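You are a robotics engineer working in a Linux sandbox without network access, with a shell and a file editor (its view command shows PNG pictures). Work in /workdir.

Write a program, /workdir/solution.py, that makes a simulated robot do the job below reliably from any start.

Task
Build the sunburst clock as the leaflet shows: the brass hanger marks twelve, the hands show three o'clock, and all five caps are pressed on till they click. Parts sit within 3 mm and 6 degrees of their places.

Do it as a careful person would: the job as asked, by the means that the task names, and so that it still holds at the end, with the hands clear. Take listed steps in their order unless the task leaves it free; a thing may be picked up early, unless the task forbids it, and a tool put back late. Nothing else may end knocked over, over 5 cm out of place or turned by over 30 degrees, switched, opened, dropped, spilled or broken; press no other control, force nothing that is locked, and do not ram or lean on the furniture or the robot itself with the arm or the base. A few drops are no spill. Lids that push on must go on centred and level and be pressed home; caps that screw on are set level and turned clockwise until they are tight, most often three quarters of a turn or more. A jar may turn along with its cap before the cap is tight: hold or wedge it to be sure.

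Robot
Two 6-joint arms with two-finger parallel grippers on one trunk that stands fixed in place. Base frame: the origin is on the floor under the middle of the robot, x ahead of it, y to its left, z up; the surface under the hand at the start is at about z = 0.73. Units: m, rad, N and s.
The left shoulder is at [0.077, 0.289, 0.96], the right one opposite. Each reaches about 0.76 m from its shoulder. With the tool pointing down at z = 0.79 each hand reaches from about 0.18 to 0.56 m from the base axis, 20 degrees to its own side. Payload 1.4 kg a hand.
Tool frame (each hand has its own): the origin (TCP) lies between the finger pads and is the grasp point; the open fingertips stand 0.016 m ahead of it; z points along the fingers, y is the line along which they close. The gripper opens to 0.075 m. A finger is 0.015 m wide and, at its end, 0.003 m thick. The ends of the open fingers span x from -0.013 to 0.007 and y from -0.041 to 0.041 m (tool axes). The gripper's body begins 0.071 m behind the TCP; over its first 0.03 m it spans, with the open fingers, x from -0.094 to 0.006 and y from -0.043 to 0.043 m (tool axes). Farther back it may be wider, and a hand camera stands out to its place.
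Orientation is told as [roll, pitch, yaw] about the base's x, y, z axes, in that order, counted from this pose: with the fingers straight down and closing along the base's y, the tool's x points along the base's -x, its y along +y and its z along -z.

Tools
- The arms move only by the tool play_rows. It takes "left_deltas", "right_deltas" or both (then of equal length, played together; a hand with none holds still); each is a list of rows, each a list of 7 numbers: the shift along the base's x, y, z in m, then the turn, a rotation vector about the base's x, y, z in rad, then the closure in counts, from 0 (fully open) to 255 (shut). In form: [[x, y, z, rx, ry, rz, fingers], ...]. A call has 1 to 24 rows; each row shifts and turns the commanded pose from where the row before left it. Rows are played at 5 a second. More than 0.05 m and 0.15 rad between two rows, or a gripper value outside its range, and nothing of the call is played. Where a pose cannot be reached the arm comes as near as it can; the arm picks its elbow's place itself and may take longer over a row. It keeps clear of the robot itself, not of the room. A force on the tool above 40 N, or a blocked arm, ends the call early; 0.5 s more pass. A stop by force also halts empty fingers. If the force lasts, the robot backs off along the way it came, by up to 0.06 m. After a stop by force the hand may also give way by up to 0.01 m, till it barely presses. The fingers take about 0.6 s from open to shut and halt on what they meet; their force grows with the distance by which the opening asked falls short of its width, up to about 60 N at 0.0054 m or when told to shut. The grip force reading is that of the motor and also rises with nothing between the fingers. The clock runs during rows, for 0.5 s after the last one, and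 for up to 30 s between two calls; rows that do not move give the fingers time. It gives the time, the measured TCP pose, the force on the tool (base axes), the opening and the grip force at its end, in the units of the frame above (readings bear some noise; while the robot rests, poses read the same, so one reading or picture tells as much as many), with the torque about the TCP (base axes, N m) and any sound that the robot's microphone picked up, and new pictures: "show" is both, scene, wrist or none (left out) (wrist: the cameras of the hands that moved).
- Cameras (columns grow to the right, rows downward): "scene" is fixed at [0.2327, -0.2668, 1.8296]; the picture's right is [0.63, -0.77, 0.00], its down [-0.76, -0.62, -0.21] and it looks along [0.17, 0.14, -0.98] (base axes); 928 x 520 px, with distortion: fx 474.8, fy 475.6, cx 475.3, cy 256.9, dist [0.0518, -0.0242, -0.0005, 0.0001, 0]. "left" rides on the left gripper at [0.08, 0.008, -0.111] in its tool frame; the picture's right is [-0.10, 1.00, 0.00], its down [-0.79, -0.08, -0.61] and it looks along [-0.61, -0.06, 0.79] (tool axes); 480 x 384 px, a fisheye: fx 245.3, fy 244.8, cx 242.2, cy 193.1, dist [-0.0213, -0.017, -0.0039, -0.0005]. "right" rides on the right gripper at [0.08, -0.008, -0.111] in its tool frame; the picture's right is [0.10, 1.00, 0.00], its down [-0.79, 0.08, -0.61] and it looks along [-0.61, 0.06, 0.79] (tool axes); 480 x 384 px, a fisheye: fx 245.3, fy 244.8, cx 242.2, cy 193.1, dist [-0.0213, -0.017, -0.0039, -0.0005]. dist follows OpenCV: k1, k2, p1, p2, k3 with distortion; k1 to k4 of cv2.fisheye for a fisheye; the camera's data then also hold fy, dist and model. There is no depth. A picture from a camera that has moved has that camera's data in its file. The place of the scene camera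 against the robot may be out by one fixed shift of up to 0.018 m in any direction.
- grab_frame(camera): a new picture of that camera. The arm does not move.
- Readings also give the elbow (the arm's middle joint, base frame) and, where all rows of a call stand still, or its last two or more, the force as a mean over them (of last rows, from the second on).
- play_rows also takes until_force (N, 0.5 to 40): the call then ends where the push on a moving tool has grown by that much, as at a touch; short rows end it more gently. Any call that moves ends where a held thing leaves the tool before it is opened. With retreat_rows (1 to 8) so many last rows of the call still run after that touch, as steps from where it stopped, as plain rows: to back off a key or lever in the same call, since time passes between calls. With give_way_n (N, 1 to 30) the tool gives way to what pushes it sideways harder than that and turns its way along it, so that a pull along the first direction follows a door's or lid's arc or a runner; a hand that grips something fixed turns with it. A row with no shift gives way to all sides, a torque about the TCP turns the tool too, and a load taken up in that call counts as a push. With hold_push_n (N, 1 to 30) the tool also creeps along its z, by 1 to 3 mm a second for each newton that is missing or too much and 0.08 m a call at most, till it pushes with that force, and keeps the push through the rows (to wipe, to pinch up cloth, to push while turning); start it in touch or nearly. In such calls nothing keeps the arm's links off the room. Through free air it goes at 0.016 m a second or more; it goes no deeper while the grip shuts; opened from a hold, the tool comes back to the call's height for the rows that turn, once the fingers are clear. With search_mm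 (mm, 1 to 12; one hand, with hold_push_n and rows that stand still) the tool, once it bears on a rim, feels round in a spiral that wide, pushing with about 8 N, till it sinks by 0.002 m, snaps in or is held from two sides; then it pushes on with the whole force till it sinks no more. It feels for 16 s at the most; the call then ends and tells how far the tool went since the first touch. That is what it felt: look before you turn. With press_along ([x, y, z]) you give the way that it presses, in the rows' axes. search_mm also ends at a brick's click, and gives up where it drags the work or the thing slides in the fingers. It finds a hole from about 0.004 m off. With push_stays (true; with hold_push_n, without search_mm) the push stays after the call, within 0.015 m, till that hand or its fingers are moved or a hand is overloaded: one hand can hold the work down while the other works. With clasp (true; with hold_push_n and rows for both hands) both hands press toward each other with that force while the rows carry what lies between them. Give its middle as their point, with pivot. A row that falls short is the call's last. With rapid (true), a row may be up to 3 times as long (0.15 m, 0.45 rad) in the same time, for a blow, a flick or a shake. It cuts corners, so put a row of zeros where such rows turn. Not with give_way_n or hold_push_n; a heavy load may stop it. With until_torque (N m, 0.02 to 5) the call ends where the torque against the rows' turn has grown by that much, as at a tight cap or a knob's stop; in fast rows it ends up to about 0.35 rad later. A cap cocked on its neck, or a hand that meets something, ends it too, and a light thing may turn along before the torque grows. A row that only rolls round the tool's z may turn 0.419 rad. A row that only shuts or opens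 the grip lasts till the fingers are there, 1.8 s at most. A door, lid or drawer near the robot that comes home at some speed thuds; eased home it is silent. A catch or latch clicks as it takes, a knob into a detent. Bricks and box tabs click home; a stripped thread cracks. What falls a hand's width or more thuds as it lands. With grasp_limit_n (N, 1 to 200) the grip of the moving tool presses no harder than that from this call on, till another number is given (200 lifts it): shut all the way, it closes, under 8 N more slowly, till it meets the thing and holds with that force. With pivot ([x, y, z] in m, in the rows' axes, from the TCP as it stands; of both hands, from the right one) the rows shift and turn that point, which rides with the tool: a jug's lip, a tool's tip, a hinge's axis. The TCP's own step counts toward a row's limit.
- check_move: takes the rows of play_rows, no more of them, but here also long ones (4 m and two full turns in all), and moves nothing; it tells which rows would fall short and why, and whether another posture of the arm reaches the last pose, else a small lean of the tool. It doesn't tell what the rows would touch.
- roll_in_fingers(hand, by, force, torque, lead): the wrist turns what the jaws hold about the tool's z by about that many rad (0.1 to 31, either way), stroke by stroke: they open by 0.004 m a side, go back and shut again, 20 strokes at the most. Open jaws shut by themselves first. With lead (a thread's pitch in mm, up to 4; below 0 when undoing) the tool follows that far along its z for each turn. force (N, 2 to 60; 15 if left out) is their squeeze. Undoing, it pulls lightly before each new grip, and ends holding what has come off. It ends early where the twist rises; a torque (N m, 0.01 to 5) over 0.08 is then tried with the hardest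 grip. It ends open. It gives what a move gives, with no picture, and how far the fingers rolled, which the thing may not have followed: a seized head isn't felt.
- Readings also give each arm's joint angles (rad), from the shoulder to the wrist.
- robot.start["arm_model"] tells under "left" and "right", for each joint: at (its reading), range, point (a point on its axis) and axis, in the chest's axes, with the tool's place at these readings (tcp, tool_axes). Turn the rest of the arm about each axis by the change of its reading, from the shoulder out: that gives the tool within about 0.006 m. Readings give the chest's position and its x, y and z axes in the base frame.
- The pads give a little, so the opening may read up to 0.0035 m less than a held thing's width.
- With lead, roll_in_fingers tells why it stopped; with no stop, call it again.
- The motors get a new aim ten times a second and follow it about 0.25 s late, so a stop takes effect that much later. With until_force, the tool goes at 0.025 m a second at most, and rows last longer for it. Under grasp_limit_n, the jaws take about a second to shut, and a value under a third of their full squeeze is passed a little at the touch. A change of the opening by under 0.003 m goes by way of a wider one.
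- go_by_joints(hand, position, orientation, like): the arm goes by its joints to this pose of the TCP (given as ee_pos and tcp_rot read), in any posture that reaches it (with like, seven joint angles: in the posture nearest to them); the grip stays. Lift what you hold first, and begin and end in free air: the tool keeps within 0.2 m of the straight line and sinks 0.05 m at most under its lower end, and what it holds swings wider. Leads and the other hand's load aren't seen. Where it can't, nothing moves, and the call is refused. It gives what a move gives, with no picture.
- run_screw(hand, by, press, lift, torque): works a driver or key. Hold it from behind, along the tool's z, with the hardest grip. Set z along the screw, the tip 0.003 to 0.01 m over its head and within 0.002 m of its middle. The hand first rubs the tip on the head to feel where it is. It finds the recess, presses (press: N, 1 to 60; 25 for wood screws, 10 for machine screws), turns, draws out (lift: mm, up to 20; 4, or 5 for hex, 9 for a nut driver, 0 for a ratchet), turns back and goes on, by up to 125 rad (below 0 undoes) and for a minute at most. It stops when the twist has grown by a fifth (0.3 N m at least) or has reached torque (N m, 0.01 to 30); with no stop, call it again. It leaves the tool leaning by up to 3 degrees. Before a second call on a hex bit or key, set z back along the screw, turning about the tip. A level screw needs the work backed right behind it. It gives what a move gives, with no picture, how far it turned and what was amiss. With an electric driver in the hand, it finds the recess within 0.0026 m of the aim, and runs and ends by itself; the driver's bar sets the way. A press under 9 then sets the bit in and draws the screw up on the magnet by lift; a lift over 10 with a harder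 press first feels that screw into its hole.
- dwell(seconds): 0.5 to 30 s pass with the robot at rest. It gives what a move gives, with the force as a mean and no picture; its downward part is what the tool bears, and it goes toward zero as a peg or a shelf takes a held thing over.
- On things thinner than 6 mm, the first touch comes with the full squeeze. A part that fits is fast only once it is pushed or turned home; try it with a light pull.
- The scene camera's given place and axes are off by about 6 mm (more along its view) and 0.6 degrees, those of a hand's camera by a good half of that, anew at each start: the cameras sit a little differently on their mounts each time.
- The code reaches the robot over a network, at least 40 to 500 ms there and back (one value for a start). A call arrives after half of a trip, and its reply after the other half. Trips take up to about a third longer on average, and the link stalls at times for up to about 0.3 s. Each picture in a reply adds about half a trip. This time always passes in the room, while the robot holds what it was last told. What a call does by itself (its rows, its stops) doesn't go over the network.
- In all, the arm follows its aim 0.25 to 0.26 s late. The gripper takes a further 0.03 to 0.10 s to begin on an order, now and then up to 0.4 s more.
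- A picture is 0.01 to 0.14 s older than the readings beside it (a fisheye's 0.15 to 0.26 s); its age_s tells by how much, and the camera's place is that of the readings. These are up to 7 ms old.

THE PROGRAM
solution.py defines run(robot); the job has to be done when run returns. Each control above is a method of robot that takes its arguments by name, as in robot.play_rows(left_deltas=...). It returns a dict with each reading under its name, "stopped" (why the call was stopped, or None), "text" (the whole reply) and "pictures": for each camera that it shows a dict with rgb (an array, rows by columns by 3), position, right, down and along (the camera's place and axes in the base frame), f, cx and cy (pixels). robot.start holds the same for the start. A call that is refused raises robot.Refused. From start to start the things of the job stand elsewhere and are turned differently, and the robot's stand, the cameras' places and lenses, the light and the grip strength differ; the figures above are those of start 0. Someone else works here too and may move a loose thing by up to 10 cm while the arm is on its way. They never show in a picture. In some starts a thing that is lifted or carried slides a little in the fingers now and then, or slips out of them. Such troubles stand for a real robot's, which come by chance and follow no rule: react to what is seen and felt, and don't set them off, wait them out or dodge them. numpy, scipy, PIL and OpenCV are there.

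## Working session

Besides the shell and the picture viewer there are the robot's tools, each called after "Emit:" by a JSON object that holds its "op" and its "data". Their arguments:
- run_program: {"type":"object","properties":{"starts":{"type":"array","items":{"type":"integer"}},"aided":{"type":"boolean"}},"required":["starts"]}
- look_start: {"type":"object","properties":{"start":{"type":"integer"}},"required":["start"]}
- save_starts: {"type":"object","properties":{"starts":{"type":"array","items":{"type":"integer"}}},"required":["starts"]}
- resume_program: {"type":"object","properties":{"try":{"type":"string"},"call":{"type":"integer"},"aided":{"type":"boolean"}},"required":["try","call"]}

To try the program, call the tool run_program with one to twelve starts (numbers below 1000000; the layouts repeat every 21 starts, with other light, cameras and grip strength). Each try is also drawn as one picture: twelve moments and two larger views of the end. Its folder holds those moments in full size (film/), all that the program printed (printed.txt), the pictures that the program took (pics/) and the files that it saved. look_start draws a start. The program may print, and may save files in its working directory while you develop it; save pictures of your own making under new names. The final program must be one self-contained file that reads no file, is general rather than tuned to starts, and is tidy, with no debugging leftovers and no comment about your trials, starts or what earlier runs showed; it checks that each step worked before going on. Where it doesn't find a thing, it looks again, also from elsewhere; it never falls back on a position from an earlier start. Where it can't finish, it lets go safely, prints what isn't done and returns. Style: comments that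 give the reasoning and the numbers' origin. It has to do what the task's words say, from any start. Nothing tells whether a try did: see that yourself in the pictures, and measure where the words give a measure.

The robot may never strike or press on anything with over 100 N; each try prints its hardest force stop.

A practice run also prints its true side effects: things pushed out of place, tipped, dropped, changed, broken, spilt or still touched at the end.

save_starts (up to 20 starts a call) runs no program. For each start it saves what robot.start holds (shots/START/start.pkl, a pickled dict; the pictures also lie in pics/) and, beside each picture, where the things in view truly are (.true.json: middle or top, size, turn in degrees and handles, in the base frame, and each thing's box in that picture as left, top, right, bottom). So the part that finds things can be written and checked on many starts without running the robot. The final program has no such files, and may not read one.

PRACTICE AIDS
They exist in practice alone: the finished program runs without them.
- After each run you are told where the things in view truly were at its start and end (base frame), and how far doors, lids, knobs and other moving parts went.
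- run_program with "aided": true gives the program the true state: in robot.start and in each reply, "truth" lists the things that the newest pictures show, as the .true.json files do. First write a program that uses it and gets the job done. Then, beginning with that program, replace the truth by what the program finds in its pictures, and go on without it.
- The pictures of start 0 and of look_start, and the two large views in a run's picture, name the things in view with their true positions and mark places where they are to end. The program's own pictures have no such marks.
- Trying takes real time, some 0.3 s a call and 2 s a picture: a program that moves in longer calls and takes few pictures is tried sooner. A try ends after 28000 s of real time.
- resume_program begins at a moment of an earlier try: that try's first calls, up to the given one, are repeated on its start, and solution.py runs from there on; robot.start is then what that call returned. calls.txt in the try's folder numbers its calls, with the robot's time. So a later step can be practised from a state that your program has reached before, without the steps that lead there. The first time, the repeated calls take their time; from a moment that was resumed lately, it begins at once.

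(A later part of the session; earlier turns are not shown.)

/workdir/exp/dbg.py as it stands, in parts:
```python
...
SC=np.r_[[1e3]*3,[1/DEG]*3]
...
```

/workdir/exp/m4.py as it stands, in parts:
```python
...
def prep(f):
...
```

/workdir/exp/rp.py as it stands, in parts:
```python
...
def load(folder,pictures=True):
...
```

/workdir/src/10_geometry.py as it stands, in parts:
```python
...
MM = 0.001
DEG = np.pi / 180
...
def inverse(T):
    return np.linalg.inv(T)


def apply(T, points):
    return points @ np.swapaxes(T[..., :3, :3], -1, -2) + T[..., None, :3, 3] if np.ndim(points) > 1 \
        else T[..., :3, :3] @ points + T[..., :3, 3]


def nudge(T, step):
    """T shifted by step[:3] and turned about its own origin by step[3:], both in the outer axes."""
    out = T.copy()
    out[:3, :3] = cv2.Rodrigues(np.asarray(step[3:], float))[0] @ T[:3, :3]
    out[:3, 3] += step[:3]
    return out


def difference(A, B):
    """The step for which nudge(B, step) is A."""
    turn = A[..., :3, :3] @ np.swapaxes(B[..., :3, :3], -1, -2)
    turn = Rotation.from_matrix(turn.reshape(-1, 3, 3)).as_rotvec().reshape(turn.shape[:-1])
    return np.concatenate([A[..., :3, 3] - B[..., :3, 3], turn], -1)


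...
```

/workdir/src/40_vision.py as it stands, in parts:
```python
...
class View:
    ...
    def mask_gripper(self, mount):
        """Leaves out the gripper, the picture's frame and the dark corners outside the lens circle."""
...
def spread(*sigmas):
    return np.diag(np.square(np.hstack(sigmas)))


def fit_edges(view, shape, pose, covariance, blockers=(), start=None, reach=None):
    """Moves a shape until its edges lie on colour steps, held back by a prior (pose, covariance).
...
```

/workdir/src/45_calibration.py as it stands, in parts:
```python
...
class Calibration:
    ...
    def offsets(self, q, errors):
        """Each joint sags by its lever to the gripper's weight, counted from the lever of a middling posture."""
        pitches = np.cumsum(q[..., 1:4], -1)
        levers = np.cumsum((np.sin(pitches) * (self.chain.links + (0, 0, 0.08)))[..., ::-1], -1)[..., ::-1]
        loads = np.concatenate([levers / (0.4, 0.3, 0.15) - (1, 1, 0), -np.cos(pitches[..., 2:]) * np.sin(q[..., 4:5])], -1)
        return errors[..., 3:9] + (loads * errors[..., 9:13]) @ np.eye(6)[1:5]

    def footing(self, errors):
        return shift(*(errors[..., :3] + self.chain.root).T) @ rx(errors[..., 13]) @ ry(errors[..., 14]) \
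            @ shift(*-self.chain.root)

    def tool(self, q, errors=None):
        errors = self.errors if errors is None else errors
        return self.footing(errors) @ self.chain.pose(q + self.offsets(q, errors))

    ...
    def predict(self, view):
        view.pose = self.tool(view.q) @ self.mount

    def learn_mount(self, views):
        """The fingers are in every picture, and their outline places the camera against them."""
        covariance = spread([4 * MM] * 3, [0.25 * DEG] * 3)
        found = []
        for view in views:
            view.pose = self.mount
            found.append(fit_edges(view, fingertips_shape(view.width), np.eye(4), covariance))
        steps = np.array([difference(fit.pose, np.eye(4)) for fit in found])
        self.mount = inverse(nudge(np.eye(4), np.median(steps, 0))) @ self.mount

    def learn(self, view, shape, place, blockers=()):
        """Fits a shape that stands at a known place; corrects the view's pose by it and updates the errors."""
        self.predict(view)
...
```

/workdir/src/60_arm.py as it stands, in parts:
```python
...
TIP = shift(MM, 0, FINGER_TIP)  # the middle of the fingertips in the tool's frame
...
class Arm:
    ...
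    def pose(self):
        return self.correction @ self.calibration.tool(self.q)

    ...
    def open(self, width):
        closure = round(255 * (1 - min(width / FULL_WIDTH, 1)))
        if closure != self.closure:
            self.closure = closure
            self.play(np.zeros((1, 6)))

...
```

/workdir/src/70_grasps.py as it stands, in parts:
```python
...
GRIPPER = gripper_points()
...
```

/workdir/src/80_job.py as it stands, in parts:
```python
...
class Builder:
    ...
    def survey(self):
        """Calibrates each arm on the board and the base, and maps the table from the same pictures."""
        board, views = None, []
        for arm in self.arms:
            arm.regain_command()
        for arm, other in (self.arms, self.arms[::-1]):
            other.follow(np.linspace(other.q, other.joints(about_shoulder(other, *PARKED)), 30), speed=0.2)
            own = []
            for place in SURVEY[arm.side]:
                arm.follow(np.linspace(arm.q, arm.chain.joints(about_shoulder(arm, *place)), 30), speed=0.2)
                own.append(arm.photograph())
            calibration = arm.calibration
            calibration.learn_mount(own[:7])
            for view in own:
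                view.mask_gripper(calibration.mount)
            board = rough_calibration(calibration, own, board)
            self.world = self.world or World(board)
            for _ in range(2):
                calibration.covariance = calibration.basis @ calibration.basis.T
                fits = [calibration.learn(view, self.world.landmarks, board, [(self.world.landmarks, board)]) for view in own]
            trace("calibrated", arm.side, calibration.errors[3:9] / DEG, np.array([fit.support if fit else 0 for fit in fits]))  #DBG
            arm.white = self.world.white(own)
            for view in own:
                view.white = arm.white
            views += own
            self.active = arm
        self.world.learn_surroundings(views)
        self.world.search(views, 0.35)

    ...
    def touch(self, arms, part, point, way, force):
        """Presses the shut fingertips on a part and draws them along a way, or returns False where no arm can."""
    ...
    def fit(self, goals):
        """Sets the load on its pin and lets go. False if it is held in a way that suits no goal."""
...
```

```bash
cd /workdir/exp; cat > m7.py <<'E'
from m4 import *
for f in sys.argv[1:]:
    L,R,V,board,LM0=prep(f); cal=R.calibration; TO={c+1:(p,q1) for c,p,q1,q2,q3 in pickle.load(open(f'/workdir/runs/{f}/touch.pkl','rb'))}
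    print(f, open(f'/workdir/runs/{f}/log.txt').readline())
    tips=GRIPPER[GRIPPER[:,2]==GRIPPER[:,2].max(),:3]
    for v in V[29:]:
        if v.i not in TO: continue
        p,q1=TO[v.i]; cal.predict(v); fit=fit_edges(v,LM0,board,spread([3*MM]*3,[.4*DEG]*3),[(LM0,board)])
        cam=board@inverse(fit.pose)@v.pose; T=cam@inverse(cal.mount)
        print('  ',v.i,p*1e3,'%.2f'%fit.support,fit.count,'pred tip %.1f'%((apply(cal.tool(v.q),tips)[:,2].min()-p[2])*1e3),'seen tip %.1f'%((apply(T,tips)[:,2].min()-p[2])*1e3),difference(T@TIP,cal.tool(v.q)@TIP)*SC,np.sqrt(np.diag(fit.covariance))[:3]*1e3)
E
OMP_NUM_THREADS=1 python3 m7.py 016_start24 016_start7
```

```text
016_start24 29|48 calibrated right [-0.3  1.2 -0.   2.6  1.4 -1.3] [0.7 0.7 0.6 0.7 0.7 0.7 0.7 0.  0.6 0.7 0.7 0.7 0.7]

   106 [ 332. -678.  730.] 0.79 49 pred tip 3.1 seen tip 3.9 [-0.74  1.02  0.79 -0.12  0.01 -0.07] [1.83 0.95 1.39]
   112 [ 286. -652.  730.] 0.80 53 pred tip 3.0 seen tip 2.4 [-0.34  3.44 -0.6   0.28  0.05 -0.17] [2.04 0.91 1.35]
   123 [ 390. -520.  739.] 0.78 56 pred tip 1.0 seen tip 1.3 [-0.93  1.35  0.32  0.02 -0.03 -0.25] [0.78 1.69 0.93]
   129 [ 372. -516.  739.] 0.68 161 pred tip 1.1 seen tip 2.0 [-1.03  2.6   0.85 -0.03  0.11 -0.27] [0.48 0.32 0.29]
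   135 [ 276. -514.  730.] 0.85 57 pred tip 1.2 seen tip 0.2 [-0.19  0.47 -0.98  0.28  0.17 -0.15] [1.17 1.85 1.24]
   142 [ 436. -372.  739.] 0.53 300 pred tip 1.0 seen tip 1.0 [-1.42  0.45  0.01 -0.1   0.28  0.03] [0.11 0.24 0.13]
   149 [ 458. -368.  739.] 0.53 128 pred tip 1.5 seen tip 1.2 [-3.61  0.42 -0.21  0.15  0.53 -0.16] [0.11 0.1  0.33]
   155 [ 532. -362.  739.] 0.61 95 pred tip 1.1 seen tip 1.1 [-2.41 -0.64  0.07 -0.25 -0.12 -0.27] [0.19 0.1  0.54]
   161 [ 410. -334.  739.] 0.52 131 pred tip 1.1 seen tip 1.6 [-3.37  0.74  0.54  0.34  0.56 -0.08] [0.12 0.14 0.35]
   167 [ 384. -332.  739.] 0.61 253 pred tip 0.7 seen tip 1.1 [-2.4   0.45  0.35 -0.05  0.57 -0.17] [0.19 0.08 0.17]
   173 [ 280. -276.  730.] 0.73 78 pred tip 0.4 seen tip -0.6 [-2.05 -0.08 -1.03  0.05  0.11  0.14] [1.19 2.91 0.79]
   179 [ 286. -134.  730.] 0.59 226 pred tip 0.7 seen tip 1.1 [-1.77 -2.81  0.32 -0.21  0.45 -0.1 ] [0.26 0.19 0.19]
   185 [376. -50. 739.] 0.60 167 pred tip 0.9 seen tip 1.0 [-0.61 -2.07  0.06 -0.08  0.16 -0.02] [0.16 0.16 0.23]
   191 [512. -44. 739.] 0.58 179 pred tip 2.5 seen tip 0.8 [-3.35 -1.74 -1.66  0.07  0.27  0.14] [0.14 0.07 0.2 ]
   198 [378. -34. 739.] 0.60 219 pred tip 1.2 seen tip 1.1 [-1.41 -2.56 -0.16 -0.17  0.39 -0.02] [0.15 0.46 0.2 ]
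   204 [372.  -8. 739.] 0.57 172 pred tip 1.9 seen tip 1.2 [-0.9  -2.55 -0.7  -0.17  0.12  0.08] [0.24 0.09 0.31]
   210 [396.  90. 739.] 0.66 82 pred tip 1.8 seen tip 1.5 [ 0.7  -2.44 -0.35 -0.29 -0.07  0.01] [0.53 0.37 0.63]
016_start7 29|45 calibrated right [-0.3  0.1  1.  -3.7  1.9 -0.3] [0.8 0.7 0.7 0.8 0.7 0.7 0.7 0.  0.7 0.7 0.7 0.7 0.7]

   109 [ 338. -696.  730.] 0.66 52 pred tip 2.1 seen tip 3.1 [-0.77  1.4   1.    0.05 -0.05 -0.09] [1.86 0.73 1.63]
   115 [ 356. -688.  730.] 0.00 0 pred tip 2.1 seen tip 2.1 [-0.  0.  0. -0. -0. -0.] [3. 3. 3.]
   121 [ 324. -610.  730.] 0.64 57 pred tip 1.9 seen tip 2.0 [ 0.44  1.83  0.01  0.17 -0.02 -0.05] [1.33 0.98 1.25]
   127 [ 470. -550.  739.] 0.66 231 pred tip 1.0 seen tip 1.6 [-0.05  1.37  0.65 -0.13  0.14 -0.13] [0.26 0.11 0.13]
   133 [ 528. -518.  739.] 0.61 46 pred tip 1.0 seen tip 0.2 [ 0.33  0.18 -0.76  0.1   0.08  0.06] [2.55 1.48 1.48]
   139 [ 370. -418.  739.] 0.66 46 pred tip 1.6 seen tip -0.5 [-2.01  0.45 -2.15  0.09  0.1  -0.24] [0.47 3.   1.14]
   146 [ 484. -394.  739.] 0.58 89 pred tip 1.3 seen tip 1.1 [-2.56 -1.29 -0.28  0.03  0.38 -0.21] [0.26 0.1  0.4 ]
   152 [ 348. -388.  739.] 0.56 184 pred tip 1.9 seen tip 0.3 [-0.72 -0.56 -1.62 -0.05  0.15 -0.4 ] [0.55 0.19 0.28]
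   158 [ 538. -382.  739.] 0.54 181 pred tip 0.7 seen tip -0.1 [ 0.84  0.05 -0.72 -0.19 -0.31 -0.39] [0.46 0.4  0.35]
   164 [ 368. -358.  739.] 0.60 150 pred tip 1.8 seen tip 0.5 [-2.    1.74 -1.25 -0.54  0.24 -0.07] [0.39 0.37 0.38]
   171 [ 526. -336.  739.] 0.59 126 pred tip 1.3 seen tip 0.4 [-0.86 -1.61 -0.94 -0.19  0.28 -0.05] [0.16 0.18 0.36]
   178 [ 648. -246.  730.] 0.54 121 pred tip 0.8 seen tip -1.9 [-1.79 -0.07 -2.77  0.12  0.52 -0.16] [0.26 0.34 0.23]
   185 [ 302. -240.  730.] 0.56 245 pred tip 1.9 seen tip 0.4 [-1.25 -1.31 -1.38 -0.33  0.73 -0.11] [0.3  0.15 0.18]
   191 [ 270. -180.  730.] 0.70 152 pred tip 1.9 seen tip -0.8 [ 0.96 -3.17 -2.63 -0.36  0.27  0.08] [0.66 0.24 0.34]
   197 [ 292. -112.  730.] 0.59 226 pred tip 2.2 seen tip 0.3 [-0.07 -0.21 -1.96 -0.34  0.01  0.18] [0.3  0.25 0.18]
   205 [416.  24. 739.] 0.61 120 pred tip 1.9 seen tip 0.7 [ 1.14 -1.48 -1.2  -0.3   0.07 -0.11] [0.31 0.08 0.39]
   211 [446.  36. 739.] 0.60 96 pred tip 2.5 seen tip 0.8 [-1.99 -1.7  -1.64 -0.29  0.49  0.06] [0.5  0.26 0.8 ]
```

```bash
cd /workdir; python3 - <<'E'
s=open('src/45_calibration.py').read()
s=s.replace("""            view.pose = self.mount
            found.append""","""            view.pose, view.free[:] = self.mount, True
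            found.append""")
s=s.replace("""        self.mount = inverse(nudge(np.eye(4), np.median(steps, 0))) @ self.mount
""","""        self.mount = inverse(nudge(np.eye(4), np.median(steps, 0))) @ self.mount
        for view in views:
            view.mask_gripper(self.mount)
""")
open('src/45_calibration.py','w').write(s)
s=open('src/80_job.py').read()
s=s.replace("""            calibration.learn_mount(own[:7])
            for view in own:
                view.mask_gripper(calibration.mount)
""","""            calibration.learn_mount(own)
""")
open('src/80_job.py','w').write(s)
E
cd exp; cat > m8.py <<'E'
from dv import *
D=[pickle.load(open(f'/workdir/runs/016_start{s}/cal.pkl','rb')) for s in (3,24,45,7)]
def model(cal,q,e,x,y):
    c=np.cumsum(q[...,1:4],-1)[...,2]; r=q[...,5]
    dq=np.zeros_like(q)
    dq[:,3]+=x[0]*np.cos(r)*np.cos(c)+x[1]*np.sin(r)*np.cos(c); dq[:,4]+=x[2]*np.sin(r)*np.cos(c)+x[3]*np.cos(r)*np.cos(c); dq[:,5]+=x[4]*np.sin(r)*np.sin(c)+x[5]*np.cos(r)*np.sin(q[:,4])+x[6]*r
    dq[:,0]+=x[7]*q[:,0]
    T=cal.footing(e)@cal.chain.pose(q+cal.offsets(q,e)+dq*DEG)
    return T@TIP@nudge(np.eye(4),np.r_[0,0,0,(y+x[8:11])*DEG])@inverse(TIP)@nudge(np.eye(4),np.r_[x[11:14]*MM,0,0,0])
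def run(mask,ycam,nfit=29,x0=np.zeros(14),show=False):
    def res(p,full=False):
        x=x0+p[:14]*mask; out=[p[:14]*.3]; R=[]
        for k,(data,cal,board) in enumerate(D):
            u=p[14+18*k:14+18*k+15]; y=p[14+18*k+15:14+18*k+18]; data=[d for d in data if d[2]>.45]
            q=np.array([d[0] for d in data]); cam=np.array([d[1] for d in data])
            T=model(cal,q,cal.usual+cal.basis@u,x,y*ycam); seems=T@cal.mount@inverse(cam)@board
            r=difference(seems,board); W=[np.linalg.cholesky(np.linalg.inv(d[4]*4+spread([.4*MM]*3,[.06*DEG]*3))).T for d in data]
            out+=[u,y]+[w@a for w,a in list(zip(W,r))[:nfit]]; R.append(difference(cam@inverse(cal.mount)@TIP,T@TIP)[-16:]*SC)
        return np.array(R) if full else np.concatenate(out)
    s=least_squares(res,np.zeros(14+72),max_nfev=6); R=res(s.x,True)
    print('cost %.0f'%s.cost,'rms low',np.sqrt((R**2).mean((0,1))),'x',x0+s.x[:14]*mask)
    if show: print(np.array([D[k][1].usual+D[k][1].basis@s.x[14+18*k:29+18*k] for k in range(4)])[:,3:]/DEG, s.x[14:].reshape(4,18)[:,15:]*ycam)
    return x0+s.x[:14]*mask
Z=np.zeros(14); M=lambda *i:np.isin(np.arange(14),i)*1.
run(Z,0,12); run(Z,0); run(Z,.3,show=True); x=run(np.ones(14),0); x=run(np.ones(14),.3,show=True); run(Z,.3,12,x); run(Z,0,12,x); x=run(M(0,2),0,show=True); run(Z,0,12,x)
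E
OMP_NUM_THREADS=1 python3 m8.py
```

```text
cost 138 rms low [0.9  1.04 0.78 0.2  0.2  0.1 ] x [0. 0. 0. 0. 0. 0. 0. 0. 0. 0. 0. 0. 0. 0.]
cost 535 rms low [0.46 0.77 0.41 0.15 0.18 0.1 ] x [0. 0. 0. 0. 0. 0. 0. 0. 0. 0. 0. 0. 0. 0.]
cost 359 rms low [0.44 0.78 0.37 0.12 0.09 0.08] x [0. 0. 0. 0. 0. 0. 0. 0. 0. 0. 0. 0. 0. 0.]
[[ 0.11  0.83  0.73  2.07  1.31 -1.43 -0.03  0.92  0.55 -1.2   0.32 -0.78]
 [ 0.15  0.81  0.69  2.18  1.39 -1.14  0.27  0.66  0.39 -1.01  0.36 -0.8 ]
 [-0.01  1.06  0.45  2.24  1.28 -1.49  0.18  0.58  0.54 -1.28  0.34 -0.91]
 [-0.16  0.81  0.   -3.24  1.87 -0.05  0.17  0.55  0.4  -1.46  0.04 -0.68]] [[-0.22 -0.42 -0.07]
 [ 0.03 -0.14  0.02]
 [-0.02 -0.25  0.19]
 [-0.05 -0.29  0.03]]
cost 256 rms low [0.39 0.34 0.36 0.11 0.11 0.09] x [-0.5  -0.31  0.68 -0.32 -0.03  0.81  0.01 -0.01 -0.34 -0.85 -0.76 -3.11  0.59  0.01]
cost 223 rms low [0.38 0.35 0.36 0.08 0.08 0.09] x [-0.45 -0.28  0.62 -0.29 -0.05  0.72  0.01 -0.01 -0.31 -0.78 -0.83 -2.89  0.43 -0.11]
[[ 0.07  0.58  0.87  2.25  1.28 -0.62  0.17  0.94  0.4  -0.92  0.31 -0.77]
 [ 0.1   0.59  0.84  2.31  1.36 -0.3   0.43  0.64  0.33 -0.7   0.35 -0.8 ]
 [-0.06  0.79  0.58  2.48  1.24 -0.69  0.39  0.6   0.42 -0.88  0.32 -0.92]
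 [-0.17  0.58  0.09 -2.98  1.88  0.84  0.36  0.58  0.23 -1.06  0.04 -0.7 ]] [[-0.15 -0.13 -0.1 ]
 [ 0.09  0.14 -0.04]
 [ 0.06  0.01  0.17]
 [-0.   -0.03 -0.04]]
cost 88 rms low [0.83 0.46 0.66 0.13 0.13 0.09] x [-0.45 -0.28  0.62 -0.29 -0.05  0.72  0.01 -0.01 -0.31 -0.78 -0.83 -2.89  0.43 -0.11]
cost 98 rms low [0.89 0.48 0.63 0.14 0.14 0.09] x [-0.45 -0.28  0.62 -0.29 -0.05  0.72  0.01 -0.01 -0.31 -0.78 -0.83 -2.89  0.43 -0.11]
cost 282 rms low [0.42 0.39 0.34 0.14 0.12 0.09] x [ 0.28  0.   -0.26  0.    0.    0.    0.    0.    0.    0.    0.    0.    0.    0.  ]
[[ 0.05  0.46  0.9   2.27  1.08 -1.55  0.24  1.02  0.47 -1.11  0.28 -0.85]
 [ 0.15  0.64  0.92  2.29  1.42 -1.12  0.41  0.74  0.28 -0.51  0.38 -0.87]
 [-0.05  0.84  0.6   2.43  1.26 -1.34  0.43  0.55  0.42 -0.87  0.35 -0.99]
 [-0.17  0.58  0.12 -3.02  1.84 -0.03  0.4   0.57  0.27 -1.08  0.05 -0.78]] [[-0. -0.  0.]
 [-0. -0.  0.]
 [-0.  0. -0.]
 [ 0.  0.  0.]]
cost 104 rms low [0.9  0.57 0.64 0.16 0.14 0.09] x [ 0.28  0.   -0.26  0.    0.    0.    0.    0.    0.    0.    0.    0.    0.    0.  ]
```

```bash
cd /workdir; ls; ls src exp; wc -l src/*; cat exp/build.sh
```

```text
exp
pics
runs
shots
solution.py
src
start0
view
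exp:
a1.py
a2.py
a3.py
a4.py
ba.pkl
ba.py
ba1.py
build.sh
c1.pkl
c1.py
c2.py
cal1.py
cal2.py
cal3.py
d1.py
d2.py
d3.py
d4.py
d5.py
d6.py
d7.py
d8.py
dbg.py
dv.py
e1.py
e2.py
e3.py
e4.py
f1.py
f2.py
k4.py
k5.py
k6.py
kin1.py
kin2.py
kin3.py
l2.py
l3.py
l4.py
lead.py
lib0.py
m1.py
m2.py
m3.py
m4.py
m5.py
m6.py
m7.py
m8.py
mock.py
mont.py
p1.py
p2.py
p3.py
rec.py
rp.py
sh.py
st1.py
t1.py
t2.py
tr.py
tx.py
vis0.py
worlds.pkl
x0.py
x1.py
x2.py
x3.py
x4.py
x5.py
x6.py

src:
10_geometry.py
20_kinematics.py
30_shapes.py
35_models.py
40_vision.py
45_calibration.py
50_world.py
60_arm.py
70_grasps.py
80_job.py
   86 src/10_geometry.py
   54 src/20_kinematics.py
   93 src/30_shapes.py
  114 src/35_models.py
  126 src/40_vision.py
  149 src/45_calibration.py
  299 src/50_world.py
  168 src/60_arm.py
  135 src/70_grasps.py
  521 src/80_job.py
 1745 total
#!/bin/bash
# build.sh [extra files]: concatenates src and the extras into solution.py
cd /workdir; cat src/[0-9]*.py "$@" > solution.py; python3 -c "import ast;ast.parse(open('solution.py').read())"
```

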